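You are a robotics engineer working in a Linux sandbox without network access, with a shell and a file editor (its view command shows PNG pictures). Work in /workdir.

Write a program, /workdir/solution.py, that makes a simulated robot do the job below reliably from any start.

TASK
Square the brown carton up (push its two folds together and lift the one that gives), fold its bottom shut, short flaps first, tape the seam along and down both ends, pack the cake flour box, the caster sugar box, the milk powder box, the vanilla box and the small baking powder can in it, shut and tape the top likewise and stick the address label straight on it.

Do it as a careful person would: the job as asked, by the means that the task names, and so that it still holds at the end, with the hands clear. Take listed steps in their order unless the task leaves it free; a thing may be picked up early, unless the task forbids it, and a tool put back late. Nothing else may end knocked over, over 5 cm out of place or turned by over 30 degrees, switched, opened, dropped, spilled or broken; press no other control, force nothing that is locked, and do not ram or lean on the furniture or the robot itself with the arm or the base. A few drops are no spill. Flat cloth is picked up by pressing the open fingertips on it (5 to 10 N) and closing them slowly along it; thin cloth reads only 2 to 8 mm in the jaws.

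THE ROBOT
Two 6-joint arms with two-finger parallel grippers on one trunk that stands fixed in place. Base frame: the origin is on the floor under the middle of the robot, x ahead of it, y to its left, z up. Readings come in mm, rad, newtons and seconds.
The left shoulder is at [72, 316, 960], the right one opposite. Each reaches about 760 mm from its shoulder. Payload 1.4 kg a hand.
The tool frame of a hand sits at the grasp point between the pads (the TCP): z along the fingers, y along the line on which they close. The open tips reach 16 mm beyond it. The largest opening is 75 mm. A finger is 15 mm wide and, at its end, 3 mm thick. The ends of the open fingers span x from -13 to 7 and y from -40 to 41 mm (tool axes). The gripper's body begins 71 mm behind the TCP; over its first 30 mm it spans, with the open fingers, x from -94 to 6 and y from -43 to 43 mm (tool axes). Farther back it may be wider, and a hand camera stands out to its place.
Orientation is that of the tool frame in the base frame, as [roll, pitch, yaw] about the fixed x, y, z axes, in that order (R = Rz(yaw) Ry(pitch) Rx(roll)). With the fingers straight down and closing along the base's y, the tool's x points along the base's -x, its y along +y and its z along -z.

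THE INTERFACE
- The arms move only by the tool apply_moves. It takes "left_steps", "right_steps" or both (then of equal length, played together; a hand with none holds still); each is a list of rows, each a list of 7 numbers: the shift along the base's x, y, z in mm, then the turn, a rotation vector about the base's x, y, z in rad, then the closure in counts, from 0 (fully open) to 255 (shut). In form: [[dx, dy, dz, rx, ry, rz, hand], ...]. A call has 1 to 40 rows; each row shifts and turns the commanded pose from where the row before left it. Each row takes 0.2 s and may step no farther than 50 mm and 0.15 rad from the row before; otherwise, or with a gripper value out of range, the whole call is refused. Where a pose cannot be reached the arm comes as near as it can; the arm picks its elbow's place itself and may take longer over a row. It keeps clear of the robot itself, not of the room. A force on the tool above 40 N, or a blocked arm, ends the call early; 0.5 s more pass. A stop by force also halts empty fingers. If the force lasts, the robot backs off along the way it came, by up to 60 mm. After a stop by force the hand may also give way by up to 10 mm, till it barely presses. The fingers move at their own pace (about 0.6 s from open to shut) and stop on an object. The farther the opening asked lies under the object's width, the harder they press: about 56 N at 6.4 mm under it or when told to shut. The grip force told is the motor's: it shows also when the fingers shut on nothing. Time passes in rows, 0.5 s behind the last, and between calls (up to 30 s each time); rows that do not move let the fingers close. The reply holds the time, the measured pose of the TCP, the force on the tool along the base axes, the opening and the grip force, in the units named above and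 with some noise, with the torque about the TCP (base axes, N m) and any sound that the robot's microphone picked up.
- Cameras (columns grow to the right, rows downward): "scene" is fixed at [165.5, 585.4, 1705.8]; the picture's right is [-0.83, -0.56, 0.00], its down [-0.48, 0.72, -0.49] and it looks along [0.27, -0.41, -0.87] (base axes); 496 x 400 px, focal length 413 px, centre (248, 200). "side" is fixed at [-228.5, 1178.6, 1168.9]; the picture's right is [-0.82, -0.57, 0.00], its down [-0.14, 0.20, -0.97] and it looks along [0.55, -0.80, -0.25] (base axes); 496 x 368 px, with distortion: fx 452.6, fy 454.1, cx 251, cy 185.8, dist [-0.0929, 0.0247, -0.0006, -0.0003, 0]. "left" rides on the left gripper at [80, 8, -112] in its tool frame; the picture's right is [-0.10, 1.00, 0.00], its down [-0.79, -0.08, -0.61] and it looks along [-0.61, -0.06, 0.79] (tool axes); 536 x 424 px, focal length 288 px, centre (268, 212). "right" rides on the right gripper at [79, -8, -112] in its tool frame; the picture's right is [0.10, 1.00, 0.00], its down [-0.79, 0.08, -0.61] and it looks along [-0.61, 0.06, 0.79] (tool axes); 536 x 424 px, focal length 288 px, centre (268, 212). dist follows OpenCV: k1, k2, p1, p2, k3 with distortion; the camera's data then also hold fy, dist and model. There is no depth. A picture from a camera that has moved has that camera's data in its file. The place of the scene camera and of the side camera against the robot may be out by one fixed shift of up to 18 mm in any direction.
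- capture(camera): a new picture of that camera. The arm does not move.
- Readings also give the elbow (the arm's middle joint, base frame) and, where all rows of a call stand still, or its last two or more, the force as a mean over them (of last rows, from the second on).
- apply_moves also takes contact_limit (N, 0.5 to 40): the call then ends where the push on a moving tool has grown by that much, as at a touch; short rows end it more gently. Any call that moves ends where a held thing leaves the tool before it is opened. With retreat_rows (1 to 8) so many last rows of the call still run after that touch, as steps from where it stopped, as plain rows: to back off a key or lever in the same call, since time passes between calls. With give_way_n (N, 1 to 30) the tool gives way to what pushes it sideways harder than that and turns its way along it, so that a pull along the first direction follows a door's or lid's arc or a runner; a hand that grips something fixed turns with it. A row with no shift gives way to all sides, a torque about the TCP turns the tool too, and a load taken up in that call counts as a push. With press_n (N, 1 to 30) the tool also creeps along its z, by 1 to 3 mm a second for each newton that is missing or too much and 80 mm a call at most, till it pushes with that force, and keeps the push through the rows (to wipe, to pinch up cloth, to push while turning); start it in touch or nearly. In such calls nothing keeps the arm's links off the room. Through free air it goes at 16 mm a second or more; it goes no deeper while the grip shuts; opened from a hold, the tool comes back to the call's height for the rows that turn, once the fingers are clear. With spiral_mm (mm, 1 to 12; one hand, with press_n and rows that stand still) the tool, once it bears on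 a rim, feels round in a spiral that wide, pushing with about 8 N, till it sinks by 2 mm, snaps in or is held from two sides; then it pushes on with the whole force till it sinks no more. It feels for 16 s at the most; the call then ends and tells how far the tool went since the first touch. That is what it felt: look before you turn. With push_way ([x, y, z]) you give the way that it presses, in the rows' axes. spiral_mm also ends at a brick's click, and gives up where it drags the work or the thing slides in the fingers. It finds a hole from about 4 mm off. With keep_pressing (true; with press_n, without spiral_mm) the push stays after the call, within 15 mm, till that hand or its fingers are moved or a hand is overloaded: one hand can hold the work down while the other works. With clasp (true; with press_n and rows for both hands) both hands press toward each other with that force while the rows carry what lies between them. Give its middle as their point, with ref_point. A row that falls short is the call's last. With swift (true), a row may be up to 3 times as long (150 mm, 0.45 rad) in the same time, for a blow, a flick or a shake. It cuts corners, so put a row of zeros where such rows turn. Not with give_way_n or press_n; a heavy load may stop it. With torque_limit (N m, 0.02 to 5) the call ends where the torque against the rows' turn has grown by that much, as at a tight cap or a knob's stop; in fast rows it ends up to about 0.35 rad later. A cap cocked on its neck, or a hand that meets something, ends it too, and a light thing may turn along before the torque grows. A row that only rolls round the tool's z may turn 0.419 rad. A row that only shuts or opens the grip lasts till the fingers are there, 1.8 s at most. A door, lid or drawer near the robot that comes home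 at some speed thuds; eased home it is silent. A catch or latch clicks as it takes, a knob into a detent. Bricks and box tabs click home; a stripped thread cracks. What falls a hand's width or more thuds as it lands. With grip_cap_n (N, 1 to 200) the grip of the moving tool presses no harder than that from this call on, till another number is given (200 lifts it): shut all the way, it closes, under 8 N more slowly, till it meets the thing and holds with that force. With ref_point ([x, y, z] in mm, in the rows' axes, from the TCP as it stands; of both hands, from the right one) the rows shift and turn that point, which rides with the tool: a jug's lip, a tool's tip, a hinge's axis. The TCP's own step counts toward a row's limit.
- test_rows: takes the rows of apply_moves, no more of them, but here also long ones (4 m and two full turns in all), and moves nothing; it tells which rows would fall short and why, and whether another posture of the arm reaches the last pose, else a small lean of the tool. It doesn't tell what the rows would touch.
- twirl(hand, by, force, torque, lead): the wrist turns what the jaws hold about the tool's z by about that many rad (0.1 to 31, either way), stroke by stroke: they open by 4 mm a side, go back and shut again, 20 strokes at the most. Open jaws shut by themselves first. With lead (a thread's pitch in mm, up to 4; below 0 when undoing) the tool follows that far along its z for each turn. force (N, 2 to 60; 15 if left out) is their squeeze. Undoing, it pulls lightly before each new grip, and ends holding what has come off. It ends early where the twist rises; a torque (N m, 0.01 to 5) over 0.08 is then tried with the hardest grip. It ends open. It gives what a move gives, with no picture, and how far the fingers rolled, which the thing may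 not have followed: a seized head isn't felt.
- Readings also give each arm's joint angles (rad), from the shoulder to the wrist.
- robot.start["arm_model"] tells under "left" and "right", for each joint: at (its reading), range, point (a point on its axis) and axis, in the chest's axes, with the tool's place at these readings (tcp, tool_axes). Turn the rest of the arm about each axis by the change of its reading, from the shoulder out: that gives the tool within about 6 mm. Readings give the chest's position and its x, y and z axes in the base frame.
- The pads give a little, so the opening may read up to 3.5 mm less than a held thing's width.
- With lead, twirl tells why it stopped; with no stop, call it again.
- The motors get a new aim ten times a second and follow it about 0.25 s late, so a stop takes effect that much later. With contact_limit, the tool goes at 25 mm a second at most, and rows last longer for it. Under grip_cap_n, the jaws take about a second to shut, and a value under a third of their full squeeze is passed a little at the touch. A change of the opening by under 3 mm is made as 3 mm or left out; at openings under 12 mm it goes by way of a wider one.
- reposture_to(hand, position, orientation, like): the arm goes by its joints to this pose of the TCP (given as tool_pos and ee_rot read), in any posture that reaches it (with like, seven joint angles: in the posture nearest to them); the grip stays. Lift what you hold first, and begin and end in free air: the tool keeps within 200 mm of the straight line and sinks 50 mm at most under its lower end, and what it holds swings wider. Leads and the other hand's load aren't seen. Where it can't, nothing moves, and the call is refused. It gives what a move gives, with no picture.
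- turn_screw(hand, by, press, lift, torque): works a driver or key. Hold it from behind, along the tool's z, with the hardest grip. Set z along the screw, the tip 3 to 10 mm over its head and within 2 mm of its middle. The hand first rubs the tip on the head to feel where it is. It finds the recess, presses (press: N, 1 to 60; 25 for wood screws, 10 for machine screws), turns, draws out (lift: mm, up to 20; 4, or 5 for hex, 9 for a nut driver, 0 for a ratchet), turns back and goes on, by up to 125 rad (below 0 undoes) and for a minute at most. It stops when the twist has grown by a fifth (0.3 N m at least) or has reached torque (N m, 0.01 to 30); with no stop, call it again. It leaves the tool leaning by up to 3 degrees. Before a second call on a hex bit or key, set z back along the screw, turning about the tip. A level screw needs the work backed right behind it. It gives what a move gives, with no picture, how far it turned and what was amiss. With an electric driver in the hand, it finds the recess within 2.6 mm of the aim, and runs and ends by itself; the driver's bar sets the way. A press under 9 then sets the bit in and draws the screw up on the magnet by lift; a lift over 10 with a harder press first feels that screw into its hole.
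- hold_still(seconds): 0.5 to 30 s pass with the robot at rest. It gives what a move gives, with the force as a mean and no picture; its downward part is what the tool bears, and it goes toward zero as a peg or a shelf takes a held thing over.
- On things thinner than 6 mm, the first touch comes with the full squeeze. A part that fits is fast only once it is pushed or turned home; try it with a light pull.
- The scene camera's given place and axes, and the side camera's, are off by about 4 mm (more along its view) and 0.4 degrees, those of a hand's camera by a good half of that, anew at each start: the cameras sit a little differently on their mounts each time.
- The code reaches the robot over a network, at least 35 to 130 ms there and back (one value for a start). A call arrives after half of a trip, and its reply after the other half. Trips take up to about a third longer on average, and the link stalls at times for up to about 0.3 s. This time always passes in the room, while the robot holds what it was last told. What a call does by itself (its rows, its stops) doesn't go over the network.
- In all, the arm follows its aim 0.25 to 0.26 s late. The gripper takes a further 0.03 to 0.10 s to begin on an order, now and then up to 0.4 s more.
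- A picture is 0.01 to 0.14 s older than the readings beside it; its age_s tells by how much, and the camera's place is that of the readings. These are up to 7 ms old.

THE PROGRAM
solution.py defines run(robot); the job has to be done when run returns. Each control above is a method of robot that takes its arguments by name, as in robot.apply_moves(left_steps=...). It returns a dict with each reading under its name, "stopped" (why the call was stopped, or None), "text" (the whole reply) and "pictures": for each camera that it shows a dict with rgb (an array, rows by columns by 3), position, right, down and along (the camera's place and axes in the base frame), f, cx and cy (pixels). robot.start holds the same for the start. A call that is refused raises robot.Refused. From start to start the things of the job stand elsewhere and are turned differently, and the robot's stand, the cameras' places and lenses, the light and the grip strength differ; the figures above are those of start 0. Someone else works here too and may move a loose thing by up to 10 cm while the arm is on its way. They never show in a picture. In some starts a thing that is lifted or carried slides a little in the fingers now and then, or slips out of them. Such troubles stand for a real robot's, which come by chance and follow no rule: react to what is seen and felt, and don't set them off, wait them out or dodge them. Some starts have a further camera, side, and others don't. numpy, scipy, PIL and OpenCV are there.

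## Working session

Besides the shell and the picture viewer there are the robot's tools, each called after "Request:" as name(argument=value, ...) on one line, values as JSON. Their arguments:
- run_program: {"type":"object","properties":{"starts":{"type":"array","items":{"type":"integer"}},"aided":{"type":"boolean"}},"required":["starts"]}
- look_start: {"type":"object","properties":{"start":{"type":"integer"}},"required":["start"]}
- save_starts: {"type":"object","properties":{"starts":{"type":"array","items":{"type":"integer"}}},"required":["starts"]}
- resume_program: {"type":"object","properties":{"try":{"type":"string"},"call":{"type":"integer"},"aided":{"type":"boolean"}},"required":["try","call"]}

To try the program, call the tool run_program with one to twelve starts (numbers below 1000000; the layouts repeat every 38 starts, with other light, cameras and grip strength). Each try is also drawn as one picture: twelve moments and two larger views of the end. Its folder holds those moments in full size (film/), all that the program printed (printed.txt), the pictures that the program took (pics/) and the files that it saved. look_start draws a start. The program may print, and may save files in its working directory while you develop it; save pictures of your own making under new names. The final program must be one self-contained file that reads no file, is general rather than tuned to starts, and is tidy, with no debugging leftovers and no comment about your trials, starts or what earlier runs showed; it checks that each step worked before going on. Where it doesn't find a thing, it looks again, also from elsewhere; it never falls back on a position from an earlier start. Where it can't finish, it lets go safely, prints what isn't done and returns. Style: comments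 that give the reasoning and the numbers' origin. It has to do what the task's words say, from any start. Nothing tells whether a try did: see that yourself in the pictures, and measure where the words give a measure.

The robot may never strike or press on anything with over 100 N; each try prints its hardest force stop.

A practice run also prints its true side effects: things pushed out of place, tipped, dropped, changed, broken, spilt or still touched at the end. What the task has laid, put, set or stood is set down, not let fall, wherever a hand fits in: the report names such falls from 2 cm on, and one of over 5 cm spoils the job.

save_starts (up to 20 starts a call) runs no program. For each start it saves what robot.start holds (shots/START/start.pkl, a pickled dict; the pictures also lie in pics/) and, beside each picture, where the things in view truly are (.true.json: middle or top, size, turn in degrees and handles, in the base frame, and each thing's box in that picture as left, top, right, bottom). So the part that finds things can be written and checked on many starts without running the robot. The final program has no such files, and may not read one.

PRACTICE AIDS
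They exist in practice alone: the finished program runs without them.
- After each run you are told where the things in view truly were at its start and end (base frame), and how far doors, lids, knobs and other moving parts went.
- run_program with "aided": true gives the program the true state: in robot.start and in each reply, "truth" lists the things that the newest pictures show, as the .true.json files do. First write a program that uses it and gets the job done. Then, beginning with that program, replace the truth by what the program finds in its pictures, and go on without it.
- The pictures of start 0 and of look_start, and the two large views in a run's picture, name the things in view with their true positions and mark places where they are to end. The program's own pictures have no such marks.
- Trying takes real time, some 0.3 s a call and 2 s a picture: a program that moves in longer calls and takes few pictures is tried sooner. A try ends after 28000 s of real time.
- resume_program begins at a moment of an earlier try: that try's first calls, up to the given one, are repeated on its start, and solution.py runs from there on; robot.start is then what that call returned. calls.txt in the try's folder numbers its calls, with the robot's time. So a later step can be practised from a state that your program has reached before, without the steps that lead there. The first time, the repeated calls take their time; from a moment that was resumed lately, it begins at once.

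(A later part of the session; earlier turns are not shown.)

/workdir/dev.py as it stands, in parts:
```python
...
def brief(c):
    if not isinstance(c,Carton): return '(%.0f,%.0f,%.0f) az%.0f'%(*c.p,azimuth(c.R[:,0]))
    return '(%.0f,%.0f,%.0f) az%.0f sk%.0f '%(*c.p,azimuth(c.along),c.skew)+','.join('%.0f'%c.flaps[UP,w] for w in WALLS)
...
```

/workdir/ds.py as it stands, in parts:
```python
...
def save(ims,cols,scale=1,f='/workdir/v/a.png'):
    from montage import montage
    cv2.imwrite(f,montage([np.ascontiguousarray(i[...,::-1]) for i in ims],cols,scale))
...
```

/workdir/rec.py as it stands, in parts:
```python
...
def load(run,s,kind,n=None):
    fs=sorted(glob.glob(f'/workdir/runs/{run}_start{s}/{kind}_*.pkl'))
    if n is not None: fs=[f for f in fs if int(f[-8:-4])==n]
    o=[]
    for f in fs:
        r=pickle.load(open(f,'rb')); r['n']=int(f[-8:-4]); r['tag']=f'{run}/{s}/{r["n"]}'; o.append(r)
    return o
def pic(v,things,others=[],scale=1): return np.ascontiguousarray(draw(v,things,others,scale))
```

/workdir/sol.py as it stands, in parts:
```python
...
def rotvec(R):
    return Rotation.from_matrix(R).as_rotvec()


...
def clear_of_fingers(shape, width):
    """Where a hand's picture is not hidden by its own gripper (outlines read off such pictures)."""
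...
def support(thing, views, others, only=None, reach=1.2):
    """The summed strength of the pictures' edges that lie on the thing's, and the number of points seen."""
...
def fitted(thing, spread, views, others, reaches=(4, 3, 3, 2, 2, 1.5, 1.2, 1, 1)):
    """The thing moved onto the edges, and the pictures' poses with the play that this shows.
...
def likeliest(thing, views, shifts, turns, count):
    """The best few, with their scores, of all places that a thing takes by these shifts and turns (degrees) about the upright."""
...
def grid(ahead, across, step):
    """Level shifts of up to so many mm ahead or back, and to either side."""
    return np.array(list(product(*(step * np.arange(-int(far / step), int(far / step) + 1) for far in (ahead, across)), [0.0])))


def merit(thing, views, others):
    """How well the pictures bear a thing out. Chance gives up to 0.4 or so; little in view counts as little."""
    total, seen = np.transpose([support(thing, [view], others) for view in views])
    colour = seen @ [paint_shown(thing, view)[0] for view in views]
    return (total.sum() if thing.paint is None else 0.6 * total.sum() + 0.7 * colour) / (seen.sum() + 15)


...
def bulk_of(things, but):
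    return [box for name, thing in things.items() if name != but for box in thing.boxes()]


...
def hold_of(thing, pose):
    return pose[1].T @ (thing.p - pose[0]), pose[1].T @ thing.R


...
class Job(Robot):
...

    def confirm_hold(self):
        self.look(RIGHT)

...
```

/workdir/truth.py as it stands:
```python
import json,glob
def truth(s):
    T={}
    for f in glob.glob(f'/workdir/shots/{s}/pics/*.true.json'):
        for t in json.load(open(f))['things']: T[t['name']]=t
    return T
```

```bash
cd /workdir && cat runs/072_start68/log.txt | cut -c1-170; sed -n '/take_gun\|grip_gun\|release_gun\|put_gun/p' runs/072_start68/moves.txt | cut -c1-170; cat rec.py ds.py; ls runs/072_start68
```

```text
frame [-0.4 -2.8  2.6] can(-2,-1) gun(-0,-0) flour(-0,0) sugar(0,0) powder(0,0) vanilla(0,0) label(-0,-1) carton(1,1)
edge 284.85526045680444 views 20 carton (448,-90,746) az73 sk2 0,0,0,0
-- finding the things cpu 30s == ck1 call 34 t78
#49 release_gun:4 gun (592,-380,778) az-67 m0.94/1v 0s d(1,-3,1) yaw0.5 tilt0
-- readying the tape gun cpu 0s == ck2 call 50 t104
#82 find_lying:1 carton (487,-13,818) az74 sk93 0,0,0,0 m0.62/2v 1s d(2,1,-1) r(0,0,0.4) sk0 -1,0,?,0
-- squaring the carton up cpu 2s == ck3 call 83 t167
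#99 carry_to:19 carton (480,-6,866) az110 sk83 0,-0,1,0 m0.65/2v 2s d(3,0,-0) r(0,0,0.3) sk-0 -1,-0,1,-1
-- standing it up cpu 7s == ck4 call 100 t205
#112 fold_short_flaps:17 carton (486,-7,865) az112 sk87 88,86,-0,-6 m0.62/2v 2s d(2,0,-2) r(0,0,0.2) sk-1 1,1,1,-4
#128 crease:31 carton (493,-5,865) az113 sk88 90,86,41,-3 m0.60/2v 2s d(1,0,-1) r(-0,0,0.2) sk0 2,1,0,-2
#144 crease:31 carton (501,-7,864) az113 sk89 87,85,40,29 m0.56/2v 2s d(2,-0,-2) r(-0,1,0.2) sk0 0,-1,-0,-1
#156 flatten:15 carton (507,-8,864) az112 sk89 88,86,45,47 m0.59/2v 2s d(1,-1,-3) r(-0,1,0.0) sk0 1,-2,-2,-0
-- folding the bottom shut cpu 10s == ck5 call 157 t349
   c 161 grip_gun:3 [25.] d(-2,-4,1) yaw8.5 tilt0 
While trying to take the tape gun: the fingers missed the gun's handle.
#172 attempt:11 gun (628,-382,778) az-71 m0.96/1v 0s d(0,-2,1) yaw1.0 tilt0
While trying to take the tape gun: the right arm cannot reach [ 582. -369.  887.].
#176 attempt:11 gun (629,-380,777) az-71 m0.95/1v 0s d(1,-0,0) yaw1.4 tilt0
While trying to take the tape gun: the right arm cannot reach [ 578. -373.  897.].
#180 attempt:11 gun (629,-380,777) az-71 m0.95/1v 0s d(1,-0,0) yaw1.4 tilt0
While trying to tape the seam: could not take the tape gun.
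#185 attempt:11 carton (507,-8,863) az112 sk89 88,85,45,47 m0.59/2v 2s d(1,-1,-3) r(-0,1,0.1) sk0 0,-3,-2,-0
While trying to take the tape gun: the right arm cannot reach [ 585. -300.  908.].
#189 attempt:11 gun (628,-383,777) az-71 m0.95/1v 0s d(0,-3,0) yaw1.0 tilt0
While trying to take the tape gun: the right arm cannot reach [ 578. -375.  897.].
#193 attempt:11 gun (628,-383,777) az-71 m0.95/1v 0s d(0,-3,0) yaw1.0 tilt0
While trying to take the tape gun: the right arm cannot reach [ 578. -375.  897.].
#197 attempt:11 gun (629,-381,778) az-71 m0.95/1v 0s d(1,-1,1) yaw1.2 tilt0
While trying to tape the seam: could not take the tape gun.
#202 attempt:11 carton (507,-8,863) az112 sk89 88,85,45,47 m0.58/2v 1s d(1,-1,-4) r(-0,1,0.1) sk0 0,-2,-2,-0
While trying to take the tape gun: the right arm cannot reach [ 585. -301.  908.].
#206 attempt:11 gun (629,-383,777) az-71 m0.94/1v 0s d(0,-3,0) yaw1.1 tilt0
While trying to take the tape gun: the right arm cannot reach [ 578. -375.  897.].
#210 attempt:11 gun (629,-382,778) az-71 m0.94/1v 0s d(0,-2,1) yaw1.0 tilt0
While trying to take the tape gun: the right arm cannot reach [ 578. -375.  897.].
#214 attempt:11 gun (628,-382,777) az-71 m0.96/1v 0s d(0,-2,0) yaw1.1 tilt0
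While trying to tape the seam: could not take the tape gun.
#219 attempt:11 carton (507,-7,862) az112 sk89 88,85,45,47 m0.59/2v 2s d(1,-0,-4) r(-0,1,0.1) sk-0 0,-3,-2,-0
FAILED taping the bottom Trouble('could not tape the seam') ['tape_bottom:2562', 'tape_seam:2106', 'attempt:1496']
35 grip_gun:3  r[ 482 -402  835] e[-3  0  2] r[0 0 1] F[-5  0  0] w50.0
39 grip_gun:4  r[ 483 -400  790] e[-1  3 -4] r[0 0 0] F[1 0 2] w50.0
42 grip_gun:6  r[ 485 -401  764] e[0 1 1] r[0 0 0] F[ 0 -1  2] w50.0
46 release_gun:3  r[ 562 -324  837] e[ 7  0 -6] r[ 0 -1  0] F[1 0 0] w49.7
47 release_gun:4  r[ 443 -384  998] e[ 1  2 -2] r[ 1  1 -1] F[ 4 -1  1] w0.0
158 grip_gun:3  l[ 377  478 1023] e[ 0  0 -3] r[0 1 0] F[3 2 2] w0.0 r[ 555 -358  825] e[-1 -1 -2] r[ 0  0 -1] F[-7  1 -1] w50.4
162 grip_gun:4  r[ 553 -357  790] e[-3  0  3] r[0 1 0] F[1 0 6] w50.0
165 grip_gun:6  r[ 580 -358  786] e[24 -1 29] r[ 0 -6  0] F[-3  1 14] w50.0
172 grip_gun:3  r[ 440 -383  987] e[12 -2 -9] r[0 0 1] F[ 4 -1  2] w0.0
176 grip_gun:3  r[ 474 -386  991] e[ 9 -2 -5] r[-1 -1  1] F[-5  1 -3] w0.0
185 grip_gun:3  l[ 394   27 1139] e[1 0 0] r[0 0 0] F[-3  4 -5] w0.0 r[ 380 -135 1047] e[16  6 -3] r[ 1 -2  1] F[4 0 2] w0.0
189 grip_gun:3  r[ 475 -386  990] e[ 9 -4 -5] r[-1 -1  0] F[-5  2 -3] w0.0
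193 grip_gun:3  r[ 474 -389  984] e[  9  -5 -11] r[-1  0  0] F[-1  1 -2] w0.0
202 grip_gun:3  l[ 391   27 1139] e[-2  0  2] r[ 0 -1  0] F[-3  4 -5] w0.0 r[ 381 -134 1046] e[17  6 -3] r[ 1 -2  1] F[3 0 2] w0.0
206 grip_gun:3  r[ 475 -388  990] e[10 -5 -5] r[-1 -1  0] F[-4  1 -2] w0.0
210 grip_gun:3  r[ 475 -388  984] e[ 10  -3 -11] r[0 0 0] F[ 0  0 -2] w0.0
from ds import *
import dev
def load(run,s,kind,n=None):
    fs=sorted(glob.glob(f'/workdir/runs/{run}_start{s}/{kind}_*.pkl'))
    if n is not None: fs=[f for f in fs if int(f[-8:-4])==n]
    o=[]
    for f in fs:
        r=pickle.load(open(f,'rb')); r['n']=int(f[-8:-4]); r['tag']=f'{run}/{s}/{r["n"]}'; o.append(r)
    return o
def pic(v,things,others=[],scale=1): return np.ascontiguousarray(draw(v,things,others,scale))
import sys,glob,pickle,os,time,copy
sys.path.insert(0,'/workdir')
import numpy as np
np.set_printoptions(precision=1,suppress=True,linewidth=190)
from sol import *
import truth as TT
STARTS=[0,1,2,4,5,6,10,16,18,29,32,36]
def raw(s,run='067'):
    st=pickle.load(open(f'/workdir/shots/{s%38}/start.pkl','rb'))
    arms={h:Arm(h,st) for h in SIDE}
    views=[pickle.load(open(f,'rb')) for f in sorted(glob.glob(f'/workdir/runs/{run}_start{s}/view_*.pkl'))[:16]]
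    return arms,views
def cal(s):
    f=f'/workdir/v/cal{s}.pkl'
    if not os.path.exists(f):
        c=Calibration(*raw(s)); c.solve(); pickle.dump(c,open(f,'wb'))
    return pickle.load(open(f,'rb'))
def tr(s):
    T=TT.truth(s%38); T.update(pickle.load(open(f'/workdir/runs/067_start{s}/touch.pkl','rb'))[1]); return T
def touches(s,arms):
    o=[]
    for h,z,q,F in pickle.load(open(f'/workdir/runs/067_start{s}/touch.pkl','rb'))[0]:
        if z==-12:
            a=copy(arms[h]); a.q=q; a.push=-5*Z; o.append(min(a.point(vec(x,y,16))[2] for x in (-13,7) for y in (-3,3))-746.7)
    return np.array(o)
def ortho(v,z,x0,x1,y0,y1,res=1.0):
    xs=np.arange(x1,x0,-res); ys=np.arange(y1,y0,-res); P=np.stack([*np.meshgrid(xs,ys,indexing='ij'),np.full((len(xs),len(ys)),z)],-1)
    uv=v.project(P).astype(np.float32); im=cv2.remap(v.rgb,uv[...,0],uv[...,1],cv2.INTER_CUBIC); ok=cv2.remap(v.free.astype(np.uint8),uv[...,0],uv[...,1],cv2.INTER_NEAREST)>0
    ok&=((P-v.p)@v.R[:,2])>0
    return im*ok[...,None],ok
def save(ims,cols,scale=1,f='/workdir/v/a.png'):
    from montage import montage
    cv2.imwrite(f,montage([np.ascontiguousarray(i[...,::-1]) for i in ims],cols,scale))
def draw(v,things,others=[],scale=1,crop=None):
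    im=cv2.resize(v.rgb,None,fx=scale,fy=scale,interpolation=cv2.INTER_CUBIC)
    for t in things:
        w,px,n=Spots(t,5).seen(v,others)
        if len(w):
            off,st=nearest_edges(v,px,n,1.2); q=st*np.exp(-.5*(off/1.2)**2)
            for p,k in zip(px,q): cv2.circle(im,tuple(int(x) for x in (p+.5)*scale),1,(0,255,0) if k>.3 else (255,0,0),-1)
    return im[:int(300*scale)][::-1,::-1]
def flat(x,y,yaw):
    # middle of the flat carton; yaw of its bottom-to-top axis
    u=rot(Z,yaw)@X; R=np.column_stack([cross(Z,u),-Z,-u]); return Carton(vec(x,y,743.5+75*np.sin(np.radians(2))),R,2.0)
def az(v): return np.degrees(np.arctan2(v[1],v[0]))
class Par(Thing):
    def __init__(s,f,dims,p,R):
        Thing.__init__(s,p,*f(*dims)); s.R=R; s.f=f; s.dims=np.array(dims,float)
    def changed(s,by):
        by=np.pad(by,(0,6+len(s.dims)-len(by))); return Par(s.f,s.dims+by[6:],s.p+by[:3],turned(np.radians(by[3:6]))@s.R)
def zoom(v,things,p,half=110,scale=3.,others=[]):
    im=draw(v,things,others,scale)[::-1,::-1]; u,w=(v.project(p)*scale).astype(int); h=int(half*scale); im=np.pad(im,((2*h,2*h),(2*h,2*h),(0,0)))
    return im[w+h+h//4:w+3*h-h//4,u+h:u+3*h][::-1,::-1]
calls.txt
ck_1.pkl
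ck_2.pkl
ck_3.pkl
ck_4.pkl
ck_5.pkl
con_0038.pkl
con_0055.pkl
con_0087.pkl
con_0105.pkl
con_0116.pkl
con_0132.pkl
con_0148.pkl
con_0161.pkl
film
film.png
lag.pkl
loc_0049.pkl
loc_0082.pkl
loc_0099.pkl
loc_0112.pkl
loc_0128.pkl
loc_0144.pkl
loc_0156.pkl
loc_0172.pkl
loc_0176.pkl
loc_0180.pkl
loc_0185.pkl
loc_0189.pkl
loc_0193.pkl
loc_0197.pkl
loc_0202.pkl
loc_0206.pkl
loc_0210.pkl
loc_0214.pkl
loc_0219.pkl
log.txt
moves.txt
pics
printed.txt
solution.py
survey_0033.pkl
```

```bash
cd /workdir && export OPENBLAS_NUM_THREADS=1 && cat > /tmp/a.py <<'E'
from rec import *
r=load('072',68,'con',161)[0]; l=load('072',68,'loc',49)[0]
g=r['things'][TAPE_GUN]
print(dev.brief(g),dev.brief(r['true']),r['merit'])
v=r['views'][0]
print([ (n,t['centre'],t.get('yaw'),t.get('tilt')) for n,t in v.truth.items() if 'gun' in n or 'roll' in n])
print([ (n,t['centre'],t.get('yaw'),t.get('tilt')) for n,t in l['views'][0].truth.items() if 'gun' in n or 'roll' in n])
save([pic(v,[g],scale=1.5),pic(v,[r['true']],scale=1.5),pic(l['views'][0],[g],scale=1.5)],2)
for f in sorted(glob.glob('runs/072_start68/*_0*.pkl')):
    q=pickle.load(open(f,'rb'))
    for v in q['views'][-2:]:
        if 'red tape gun' in v.truth: print(f[-12:],np.round(v.truth['red tape gun']['centre']),v.truth['red tape gun']['yaw']); break
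E
python3 - < /tmp/a.py
```

```text
(592,-380,778) az-67 (594,-376,777) az-75 [np.float64(0.2529975237683412)]
[('red tape gun', [577.0, -400.0, 777.0], -78.0, 0)]
[('red tape gun', [574.0, -401.0, 777.0], -70.0, 0)]
con_0038.pkl [ 531. -398.  777.] 5.0
con_0161.pkl [ 577. -400.  777.] -78.0
loc_0049.pkl [ 574. -401.  777.] -70.0
loc_0172.pkl [ 611. -405.  777.] -75.0
loc_0176.pkl [ 611. -405.  777.] -75.0
loc_0180.pkl [ 611. -405.  777.] -75.0
loc_0189.pkl [ 611. -405.  777.] -75.0
loc_0193.pkl [ 611. -405.  777.] -75.0
loc_0197.pkl [ 611. -405.  777.] -75.0
loc_0206.pkl [ 611. -405.  777.] -75.0
loc_0210.pkl [ 611. -405.  777.] -75.0
loc_0214.pkl [ 611. -405.  777.] -75.0
vey_0033.pkl [ 531. -398.  777.] 5.0
```

View /workdir/v/a.png

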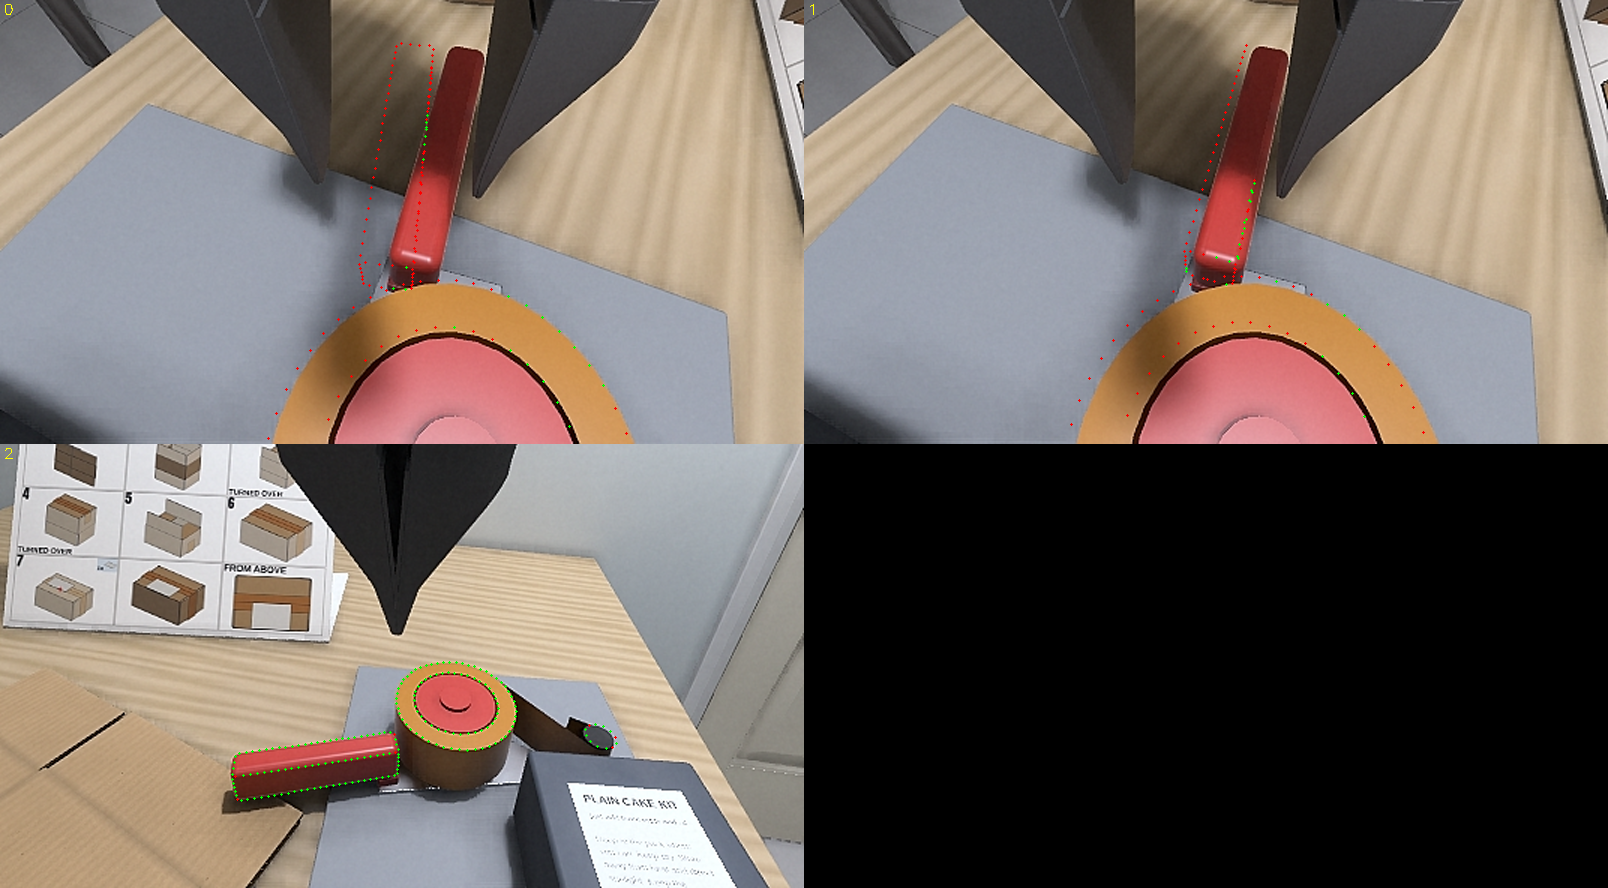

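```bash
cd /workdir; grep -h -i "someone\|was moved\|disturb" runs/*/printed.txt 2>/dev/null | sort | uniq -c | head; ls runs | tail -15; ls runs/0*/con_*.pkl | wc -l
```

```text
070_start5
071_start10
071_start17
071_start36
071_start5
072_start36
072_start38
072_start40
072_start42
072_start48
072_start56
072_start60
072_start61
072_start67
072_start68
183
```

```bash
cd /workdir && export OPENBLAS_NUM_THREADS=1 && cat > /tmp/a.py <<'E'
from rec import *
for f in sorted(glob.glob('runs/07[0-2]*/con_*.pkl')):
    r=pickle.load(open(f,'rb')); name=r['name']; th=r['things'][name]; others=bulk_of(r['things'],name); views=r['views']
    t0=time.process_time()
    a,vs=fitted(th,(2,2,2,0,0,1),views,others); m0=merit(a,vs,others)
    seen=sum(support(a,[v],others)[1] for v in vs)
    t1=time.process_time()
    gs=likeliest(th,views,grid(24,24,4),np.arange(-12,13,3.),2)
    fits=[fitted(g,(5,5,2,0,0,3),views,others) for _,g in gs]; b,vb=max(fits,key=lambda f:merit(*f,others)); m1=merit(b,vb,others)
    t2=time.process_time()
    tr=r['true']
    e=lambda x:'(%3.0f,%3.0f,%4.1f)'%(*(x.p-tr.p)[:2],np.degrees(rotvec(x.R@tr.R.T))[2]) if tr else '-'
    print(f[5:17],f[-8:-4],r['where'][:18].ljust(18),name[:4],'n%3d m%.2f %.2f'%(seen,m0,m1),'known',e(th),'fit',e(a),'srch',e(b),'%.1f %.1f'%(t1-t0,t2-t1))
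E
python3 - < /tmp/a.py > /tmp/o.txt; sort -k3,3 /tmp/o.txt | awk '{print}' | cut -c1-135 | awk 'NR%2==0' | head -95
```

```text
071_start10/ 0055 record:2           cart n194 m0.53 0.53 known (  1, -1, 0.5) fit (  0, -1, 0.3) srch ( -0, -1, 0.2) 0.1 0.5
071_start10/ 0100 record:2           cart n156 m0.51 0.58 known (  3, -0, 0.5) fit (  2, -3, 0.3) srch ( -1,  0, 0.2) 0.1 0.3
071_start10/ 0127 record:2           cart n166 m0.49 0.49 known (  4, -1,-0.5) fit (  3, -1, 0.4) srch (  5, -5, 1.1) 0.1 0.3
071_start10/ 0159 record:2           cart n119 m0.56 0.58 known (  3,  1, 0.5) fit (  1,  1, 0.5) srch (  1, -3, 0.3) 0.1 0.3
071_start10/ 0183 record:2           cart n202 m0.43 0.43 known (  2,  1, 0.1) fit (  1,  0,-0.4) srch (  1, -0,-0.5) 0.1 0.3
071_start10/ 0236 record:2           cart n301 m0.45 0.45 known (  2, -1,-0.3) fit (  3,  0, 0.2) srch (  4,  1, 0.2) 0.1 0.5
071_start10/ 0258 record:2           cart n123 m0.44 0.49 known (  0,  0, 0.0) fit (  1,  0, 0.1) srch (  4,  1, 0.6) 0.1 0.3
071_start10/ 0314 record:2           cart n287 m0.59 0.59 known (  3, -1,-0.2) fit (  3, -2,-0.2) srch (  3, -2,-0.2) 0.1 0.5
071_start10/ 0344 record:2           cart n373 m0.55 0.54 known (  3, -1,-0.5) fit (  3, -1,-0.4) srch (  6,  0,-0.4) 0.2 0.5
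071_start10/ 0372 record:2           cake n 40 m0.58 0.58 known ( -0,  0, 0.6) fit ( -0,  0, 1.5) srch (  0,  0, 1.8) 0.0 0.1
071_start10/ 0395 record:2           cart n130 m0.51 0.38 known (  2, -0,-0.5) fit (  3,  1,-0.7) srch ( 11,  4,-3.6) 0.2 0.5
071_start10/ 0424 record:2           cart n107 m0.18 0.46 known ( 29, 18, 5.0) fit ( 29, 20, 5.6) srch (  1, -1, 2.2) 0.1 0.5
071_start17/ 0055 record:2           cart n197 m0.50 0.50 known (  0,  1, 0.3) fit (  2,  1,-0.0) srch (  4,  3,-0.0) 0.1 0.5
071_start17/ 0100 record:2           cart n148 m0.52 0.56 known (  2,  2, 0.2) fit (  1,  1, 0.4) srch (  2, -8, 0.8) 0.1 0.3
071_start36/ 0038 record:2           tape n 68 m0.66 0.66 known (  1, -1,-0.0) fit (  1, -1,-0.0) srch (  1, -1,-0.4) 0.0 0.1
071_start36/ 0074 record:2           cart n246 m0.55 0.55 known ( -3,  1, 0.0) fit ( -4,  1, 0.2) srch (  1,  1, 0.2) 0.1 0.5
071_start5/c 0038 record:2           tape n 72 m0.65 0.56 known (  2,  1, 0.4) fit (  2,  0, 0.9) srch (  8, -2,-1.7) 0.0 0.1
071_start5/c 0084 record:2           cart n125 m0.57 0.55 known (  0, -1, 0.4) fit (  1, -1,-0.1) srch (  2, -5, 0.4) 0.1 0.3
071_start5/c 0111 record:2           cart n222 m0.53 0.54 known (  1,  1, 0.3) fit ( -1,  1,-0.3) srch ( -0, -3, 0.5) 0.1 0.3
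071_start5/c 0143 record:2           cart n117 m0.57 0.57 known (  1,  1, 0.1) fit (  1,  1, 0.1) srch (  2, -3, 0.1) 0.1 0.3
071_start5/c 0165 record:2           cart n236 m0.58 0.58 known (  1, -2, 0.2) fit ( -0, -2,-0.1) srch ( -1, -3,-0.2) 0.1 0.3
071_start5/c 0215 record:2           cart n252 m0.53 0.54 known ( -0,  0, 0.1) fit (  2,  1, 0.1) srch (  3,  2, 0.2) 0.1 0.3
071_start5/c 0264 record:2           cart n289 m0.40 0.43 known (  2, -1,-0.1) fit (  5, -0,-0.3) srch (  7,  0,-0.3) 0.1 0.5
071_start5/c 0290 record:2           cart n118 m0.45 0.48 known ( -0,  0,-0.0) fit (  1,  1, 0.5) srch (  2, -1, 0.7) 0.1 0.3
071_start5/c 0347 record:2           cart n270 m0.55 0.58 known (  4, -2,-0.1) fit (  4,  0,-0.2) srch (  2,  1,-0.3) 0.1 0.5
071_start5/c 0377 record:2           cart n395 m0.56 0.56 known (  0,  1, 0.3) fit (  0, -0,-0.1) srch (  2,  0, 0.2) 0.2 0.5
072_start36/ 0038 record:2           tape n 67 m0.65 0.66 known (  1, -1, 0.0) fit (  1, -1,-0.0) srch (  1, -1,-0.3) 0.0 0.1
072_start36/ 0087 record:2           cart n116 m0.48 0.54 known ( -1, -0,-0.3) fit ( -1,  0,-0.0) srch (  2, -5,-0.7) 0.1 0.3
072_start36/ 0125 record:2           cart n394 m0.63 0.63 known (  4,  3,-0.4) fit (  4,  0,-0.3) srch (  4, -0,-0.4) 0.1 0.5
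072_start36/ 0152 record:2           cart n199 m0.50 0.50 known (  3,  2, 0.2) fit (  3,  0, 0.1) srch (  3, -1, 0.1) 0.1 0.3
072_start36/ 0181 record:2           tape n 83 m0.63 0.62 known ( -1, -3, 0.4) fit (  1, -3,-0.2) srch (  3, -3,-0.2) 0.0 0.1
072_start36/ 0234 record:2           tape n 82 m0.68 0.68 known ( -1, -4,-0.0) fit (  2, -2,-0.3) srch (  4,  0,-0.2) 0.0 0.1
072_start36/ 0287 record:2           tape n 79 m0.67 0.67 known ( -1, -3, 0.9) fit (  1, -2, 0.4) srch (  3, -1, 0.5) 0.0 0.1
072_start36/ 0340 record:2           cart n293 m0.51 0.51 known (  3,  2,-0.1) fit (  3,  0,-0.6) srch (  3, -0,-0.6) 0.1 0.4
072_start36/ 0363 record:2           tape n 86 m0.64 0.65 known ( -1, -3, 0.5) fit (  1, -3, 0.1) srch (  3, -3,-0.1) 0.0 0.1
072_start36/ 0416 record:2           tape n 81 m0.68 0.68 known ( -1, -3, 0.1) fit (  1, -2,-0.4) srch (  2, -1,-0.3) 0.0 0.1
072_start36/ 0469 record:2           tape n 74 m0.63 0.63 known ( -1, -4, 0.5) fit (  1, -2, 0.3) srch (  3, -1, 0.5) 0.0 0.1
072_start38/ 0038 record:2           tape n 66 m0.62 0.48 known (  3,  1, 0.6) fit (  2,  1, 0.6) srch ( 10, -7,-4.8) 0.0 0.1
072_start38/ 0086 record:2           cart n160 m0.61 0.55 known (  1,  3, 0.4) fit (  0,  3, 0.5) srch ( -2, -6, 2.0) 0.1 0.3
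072_start38/ 0135 record:2           cart n167 m0.56 0.55 known (  0, -0, 0.0) fit (  1,  0,-0.1) srch (  3, -2, 0.1) 0.1 0.3
072_start40/ 0038 record:2           tape n 69 m0.63 0.63 known (  1,  1,-0.2) fit (  1, -1, 0.2) srch (  2, -2, 0.1) 0.0 0.1
072_start40/ 0070 record:2           cart n228 m0.53 0.52 known ( -1, -2, 0.1) fit (  1, -1,-0.2) srch ( 11, -1,-0.1) 0.1 0.4
072_start40/ 0136 record:2           cart n425 m0.58 0.61 known (  0,  0, 0.0) fit (  3,  0, 0.1) srch (  6,  2,-0.2) 0.2 0.5
072_start42/ 0038 record:2           tape n 70 m0.70 0.70 known ( -0, -0,-0.2) fit (  0, -1, 0.5) srch (  1, -2, 0.4) 0.0 0.1
072_start42/ 0093 record:2           cart n211 m0.64 0.63 known (  0, -1, 0.1) fit (  0, -0, 0.5) srch ( -0,  1, 0.5) 0.1 0.5
072_start48/ 0055 record:2           cart n227 m0.55 0.55 known (  1,  0, 0.5) fit (  0,  2, 0.0) srch (  0,  2, 0.1) 0.1 0.5
072_start48/ 0107 record:2           cart n400 m0.65 0.65 known (  5,  0,-0.0) fit (  4, -0, 0.1) srch (  4, -1, 0.1) 0.2 0.5
072_start48/ 0134 record:2           cart n195 m0.52 0.60 known (  4,  1, 0.1) fit (  3,  1,-0.8) srch (  9,-24, 0.2) 0.1 0.3
072_start48/ 0163 record:2           tape n103 m0.68 0.69 known (  4,  2, 2.4) fit (  4,  2, 0.4) srch (  4,  1,-0.3) 0.0 0.1
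072_start48/ 0216 record:2           tape n 88 m0.64 0.64 known (  1, -3, 0.2) fit (  3, -2,-0.4) srch (  4, -2,-0.4) 0.0 0.1
072_start48/ 0269 record:2           tape n 92 m0.67 0.67 known (  1, -4, 0.6) fit (  3, -3, 0.2) srch (  4, -1, 0.3) 0.0 0.1
072_start56/ 0041 record:2           tape n 70 m0.68 0.55 known ( -0,  1, 0.1) fit (  1,  1, 0.1) srch (  6, -3,-2.5) 0.0 0.1
072_start56/ 0072 record:2           cart n222 m0.52 0.56 known ( -1, -3, 0.4) fit ( -0, -1, 0.4) srch ( -2,  2, 0.3) 0.1 0.5
072_start56/ 0110 record:2           cart n203 m0.45 0.42 known (  0,  1, 0.2) fit (  3,  1,-0.0) srch (  8,  1,-0.2) 0.1 0.5
072_start60/ 0054 record:2           cart n197 m0.48 0.48 known ( -1,  0,-0.0) fit (  0,  0, 0.0) srch (  1, -0, 0.0) 0.1 0.5
072_start60/ 0089 record:2           cart n215 m0.56 0.58 known ( -2, -3, 0.1) fit (  3, -3,-0.2) srch (  9,  1,-0.5) 0.1 0.5
072_start60/ 0138 record:2           cart n399 m0.65 0.65 known (  2,  2, 0.3) fit (  4,  1, 0.1) srch (  4,  1, 0.0) 0.2 0.5
072_start60/ 0165 record:2           cart n184 m0.57 0.52 known (  1,  2, 0.0) fit (  1, -1,-0.1) srch ( -0, -0,-0.5) 0.1 0.3
072_start60/ 0194 record:2           tape n 79 m0.54 0.60 known ( -1, -2, 4.6) fit (  0, -3, 2.9) srch (  2, -3, 0.3) 0.0 0.1
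072_start60/ 0247 record:2           cart n327 m0.43 0.43 known (  2,  1, 0.0) fit (  2, -0,-0.9) srch (  3, -1,-0.9) 0.2 0.5
072_start60/ 0273 record:2           cart n306 m0.50 0.50 known (  3, -0,-0.0) fit (  2, -1,-0.2) srch (  2, -1,-0.2) 0.2 0.5
072_start60/ 0295 record:2           cart n121 m0.39 0.39 known (  3,  0, 0.0) fit (  1,  1,-0.1) srch (  1,  2,-0.1) 0.1 0.3
072_start60/ 0347 record:2           cart n120 m0.41 0.41 known (  2,  1, 0.1) fit (  1,  2,-0.2) srch (  1,  2,-0.2) 0.1 0.3
072_start60/ 0398 record:2           cart n121 m0.36 0.45 known (  2,  1,-0.0) fit (  1,  1, 0.1) srch (  0, -1, 0.1) 0.1 0.3
072_start61/ 0055 record:2           cart n251 m0.58 0.58 known (  0,  0, 0.1) fit ( -1,  2, 0.6) srch ( -1,  4, 0.4) 0.1 0.5
072_start61/ 0108 record:2           cart n123 m0.62 0.59 known (  1,  4,-0.1) fit (  1,  5, 0.2) srch (  6,  3,-1.0) 0.1 0.3
072_start61/ 0137 record:2           cart n385 m0.62 0.65 known (  5,  2, 0.5) fit (  4,  3,-0.2) srch (  2,  1, 0.4) 0.2 0.5
072_start67/ 0038 record:2           tape n 68 m0.66 0.66 known (  1,  1,-1.2) fit (  2, -0,-0.4) srch (  4, -2,-0.5) 0.0 0.1
072_start67/ 0067 record:2           cart n249 m0.51 0.55 known ( -1, -4, 0.4) fit ( -1, -1, 1.0) srch (  1,  0, 0.2) 0.2 0.5
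072_start67/ 0115 record:2           cart n138 m0.57 0.51 known (  5, -0, 0.3) fit (  7, -2,-0.3) srch ( 15,-14,-2.0) 0.1 0.3
072_start68/ 0038 record:2           tape n 71 m0.68 0.60 known (  0,  0, 0.2) fit (  2,  0, 0.7) srch (  3,  0, 2.4) 0.0 0.1
072_start68/ 0087 record:2           cart n160 m0.67 0.64 known (  2,  1, 0.4) fit (  1,  1, 0.4) srch ( -1, -7, 0.8) 0.1 0.4
072_start68/ 0116 record:2           cart n200 m0.48 0.48 known (  2,  0, 0.2) fit (  0,  2,-1.2) srch ( -2, -2,-0.4) 0.1 0.4
072_start68/ 0148 record:2           cart n123 m0.56 0.53 known (  2, -0, 0.2) fit (  1, -1, 0.4) srch (  1, -4, 0.2) 0.1 0.4
```

```bash
cd /workdir && awk '{for(i=1;i<=NF;i++) if($i ~ /^m0\./){m=substr($i,2)+0; s=$(i+1)+0}; if(m<0.45 || s-m>0.08) print}' /tmp/o.txt | cut -c1-135; grep -v "cart\|tape" /tmp/o.txt | cut -c1-135
```

```text
071_start10/ 0183 record:2           cart n202 m0.43 0.43 known (  2,  1, 0.1) fit (  1,  0,-0.4) srch (  1, -0,-0.5) 0.1 0.3
071_start10/ 0258 record:2           cart n123 m0.44 0.49 known (  0,  0, 0.0) fit (  1,  0, 0.1) srch (  4,  1, 0.6) 0.1 0.3
071_start10/ 0411 record:2           cart n103 m0.19 0.49 known ( 29, 18, 5.0) fit ( 28, 20, 4.7) srch (  4, -1, 1.1) 0.1 0.5
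071_start10/ 0424 record:2           cart n107 m0.18 0.46 known ( 29, 18, 5.0) fit ( 29, 20, 5.6) srch (  1, -1, 2.2) 0.1 0.5
071_start5/c 0252 record:2           cart n332 m0.41 0.41 known ( -0, -0,-0.0) fit (  2,  0,-0.1) srch (  2,  1,-0.1) 0.1 0.5
071_start5/c 0264 record:2           cart n289 m0.40 0.43 known (  2, -1,-0.1) fit (  5, -0,-0.3) srch (  7,  0,-0.3) 0.1 0.5
072_start38/ 0103 record:2           cart n140 m0.51 0.60 known (  2,  2,-0.1) fit (  1,  2,-0.6) srch ( -3,  2, 0.2) 0.1 0.3
072_start40/ 0055 record:2           cart n160 m0.42 0.42 known ( -1,  0, 0.1) fit ( -0,  1, 0.3) srch ( -0,  1, 0.4) 0.1 0.4
072_start60/ 0074 record:2           cart n195 m0.42 0.48 known ( -3,  5, 0.2) fit (  0,  4,-0.3) srch (  7,  0,-0.2) 0.1 0.5
072_start60/ 0247 record:2           cart n327 m0.43 0.43 known (  2,  1, 0.0) fit (  2, -0,-0.9) srch (  3, -1,-0.9) 0.2 0.5
072_start60/ 0260 record:2           cart n326 m0.41 0.41 known (  2, -0, 0.0) fit (  1, -0,-0.2) srch (  0, -0,-0.2) 0.2 0.5
072_start60/ 0295 record:2           cart n121 m0.39 0.39 known (  3,  0, 0.0) fit (  1,  1,-0.1) srch (  1,  2,-0.1) 0.1 0.3
072_start60/ 0347 record:2           cart n120 m0.41 0.41 known (  2,  1, 0.1) fit (  1,  2,-0.2) srch (  1,  2,-0.2) 0.1 0.3
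072_start60/ 0398 record:2           cart n121 m0.36 0.45 known (  2,  1,-0.0) fit (  1,  1, 0.1) srch (  0, -1, 0.1) 0.1 0.3
072_start68/ 0161 record:2           tape n108 m0.25 0.55 known ( -2, -4, 8.5) fit ( -1, -4, 8.5) srch (  4, -1,-0.3) 0.0 0.1
071_start10/ 0372 record:2           cake n 40 m0.58 0.58 known ( -0,  0, 0.6) fit ( -0,  0, 1.5) srch (  0,  0, 1.8) 0.0 0.1
```

```bash
cd /workdir && export OPENBLAS_NUM_THREADS=1 && cat > /tmp/a.py <<'E'
from rec import *
ims=[]
for f in sorted(glob.glob('runs/072*/shot_*.pkl')):
    r=pickle.load(open(f,'rb')); v=r['views'][0]
    if not r['where'].startswith(('confirm_hold','take_gun')): print(f,r['where']); continue
    p,R=v.tool; g=GUN.at(p+R@v.hold[0],R@v.hold[1]); v.free=clear_of_fingers(v.rgb.shape[:2],v.width); v.doubt=np.diag(np.repeat([.3,np.radians(.05)],3)**2)
    a,vs=fitted(g,(5,5,5,3,3,3),[v],[],(8,6,4,3,3,2,2,1.5,1.2,1))
    t=v.truth.get('red tape gun'); fr=r['frame']
    h=hold_of(a,v.tool)
    print(f[5:17],f[-8:-4],'m%.2f %.2f'%(merit(g,[v],[]),merit(a,vs,[])),'hold',v.hold[0],'dp',h[0]-v.hold[0],'dr',np.degrees(rotvec(h[1]@v.hold[1].T)),'roller',h[0]+h[1]@ROLLER-v.hold[0]-v.hold[1]@ROLLER,'tilt',t and t['tilt'])
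    ims.append(pic(vs[0],[a]))
save(ims[:12],3)
E
python3 - < /tmp/a.py
```

```text
072_start36/ 0188 m0.07 0.38 hold [ 40.4 -15.2  -5.2] dp [ 1.2 -1.2  1.7] dr [-0.8 -1.  -0.2] roller [ 1.4 -1.7  3.6] tilt 1
072_start36/ 0241 m0.05 0.38 hold [ 40.7 -16.8  -8.2] dp [0.9 0.2 2.4] dr [-0.5 -1.3 -0.2] roller [ 1.1 -0.3  5.1] tilt 1
072_start36/ 0294 m0.07 0.39 hold [ 40.5 -14.8  -4.6] dp [ 0.3 -1.7  2.1] dr [-0.7 -1.4 -0.4] roller [ 0.6 -2.6  5.1] tilt 1
072_start36/ 0370 m0.16 0.38 hold [ 43.3 -15.4  -6.7] dp [-1.2 -1.5  1.3] dr [-0.7 -1.3 -0.4] roller [-0.8 -2.5  3.9] tilt 1
072_start36/ 0423 m0.05 0.38 hold [ 41.7 -17.4  -5.2] dp [0.6 0.4 2.4] dr [-0.5 -1.4  0.1] roller [0.5 0.6 5.6] tilt 1
072_start36/ 0476 m0.05 0.38 hold [ 41.7 -16.1  -5.1] dp [-0.2 -0.5  1.7] dr [-0.5 -1.  -0.3] roller [ 0.1 -1.3  3.8] tilt 1
072_start48/ 0170 m0.06 0.40 hold [ 39.9 -18.1  -5.4] dp [ 2.9 -1.2  1.5] dr [-0.8 -1.1  1.2] roller [1.9 1.7 3.7] tilt 1
072_start48/ 0223 m0.09 0.40 hold [ 42.1 -15.3  -7.6] dp [-2.3 -3.1  1.9] dr [-0.9 -1.1 -0.8] roller [-1.6 -5.1  3.9] tilt 2
072_start48/ 0276 m0.16 0.40 hold [ 40.8 -16.8  -4.9] dp [-0.5 -1.9  1.3] dr [-0.8 -1.1 -0.5] roller [-0.2 -3.   3.3] tilt 2
072_start60/ 0201 m0.07 0.36 hold [ 40.4 -17.4  -5. ] dp [ 1.4 -0.8  0.3] dr [-0.1 -0.6  0.6] roller [0.9 0.7 1.7] tilt 0
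072_start60/ 0291 m0.12 0.37 hold [ 42.  -14.2  -1.3] dp [ 0.4 -4.1  0.9] dr [-0.3 -1.2 -0. ] roller [ 0.4 -4.2  3.6] tilt 1
072_start60/ 0343 m0.12 0.36 hold [ 42.3 -17.   -6.1] dp [ 0.9 -1.9  1. ] dr [-0.6 -0.9 -0.9] roller [ 1.7 -4.1  2.8] tilt 1
072_start60/ 0395 m0.10 0.36 hold [ 40.1 -16.6  -6.1] dp [ 1.5 -2.1  1.3] dr [-0.7 -1.2 -0.1] roller [ 1.6 -2.3  3.8] tilt 1
```

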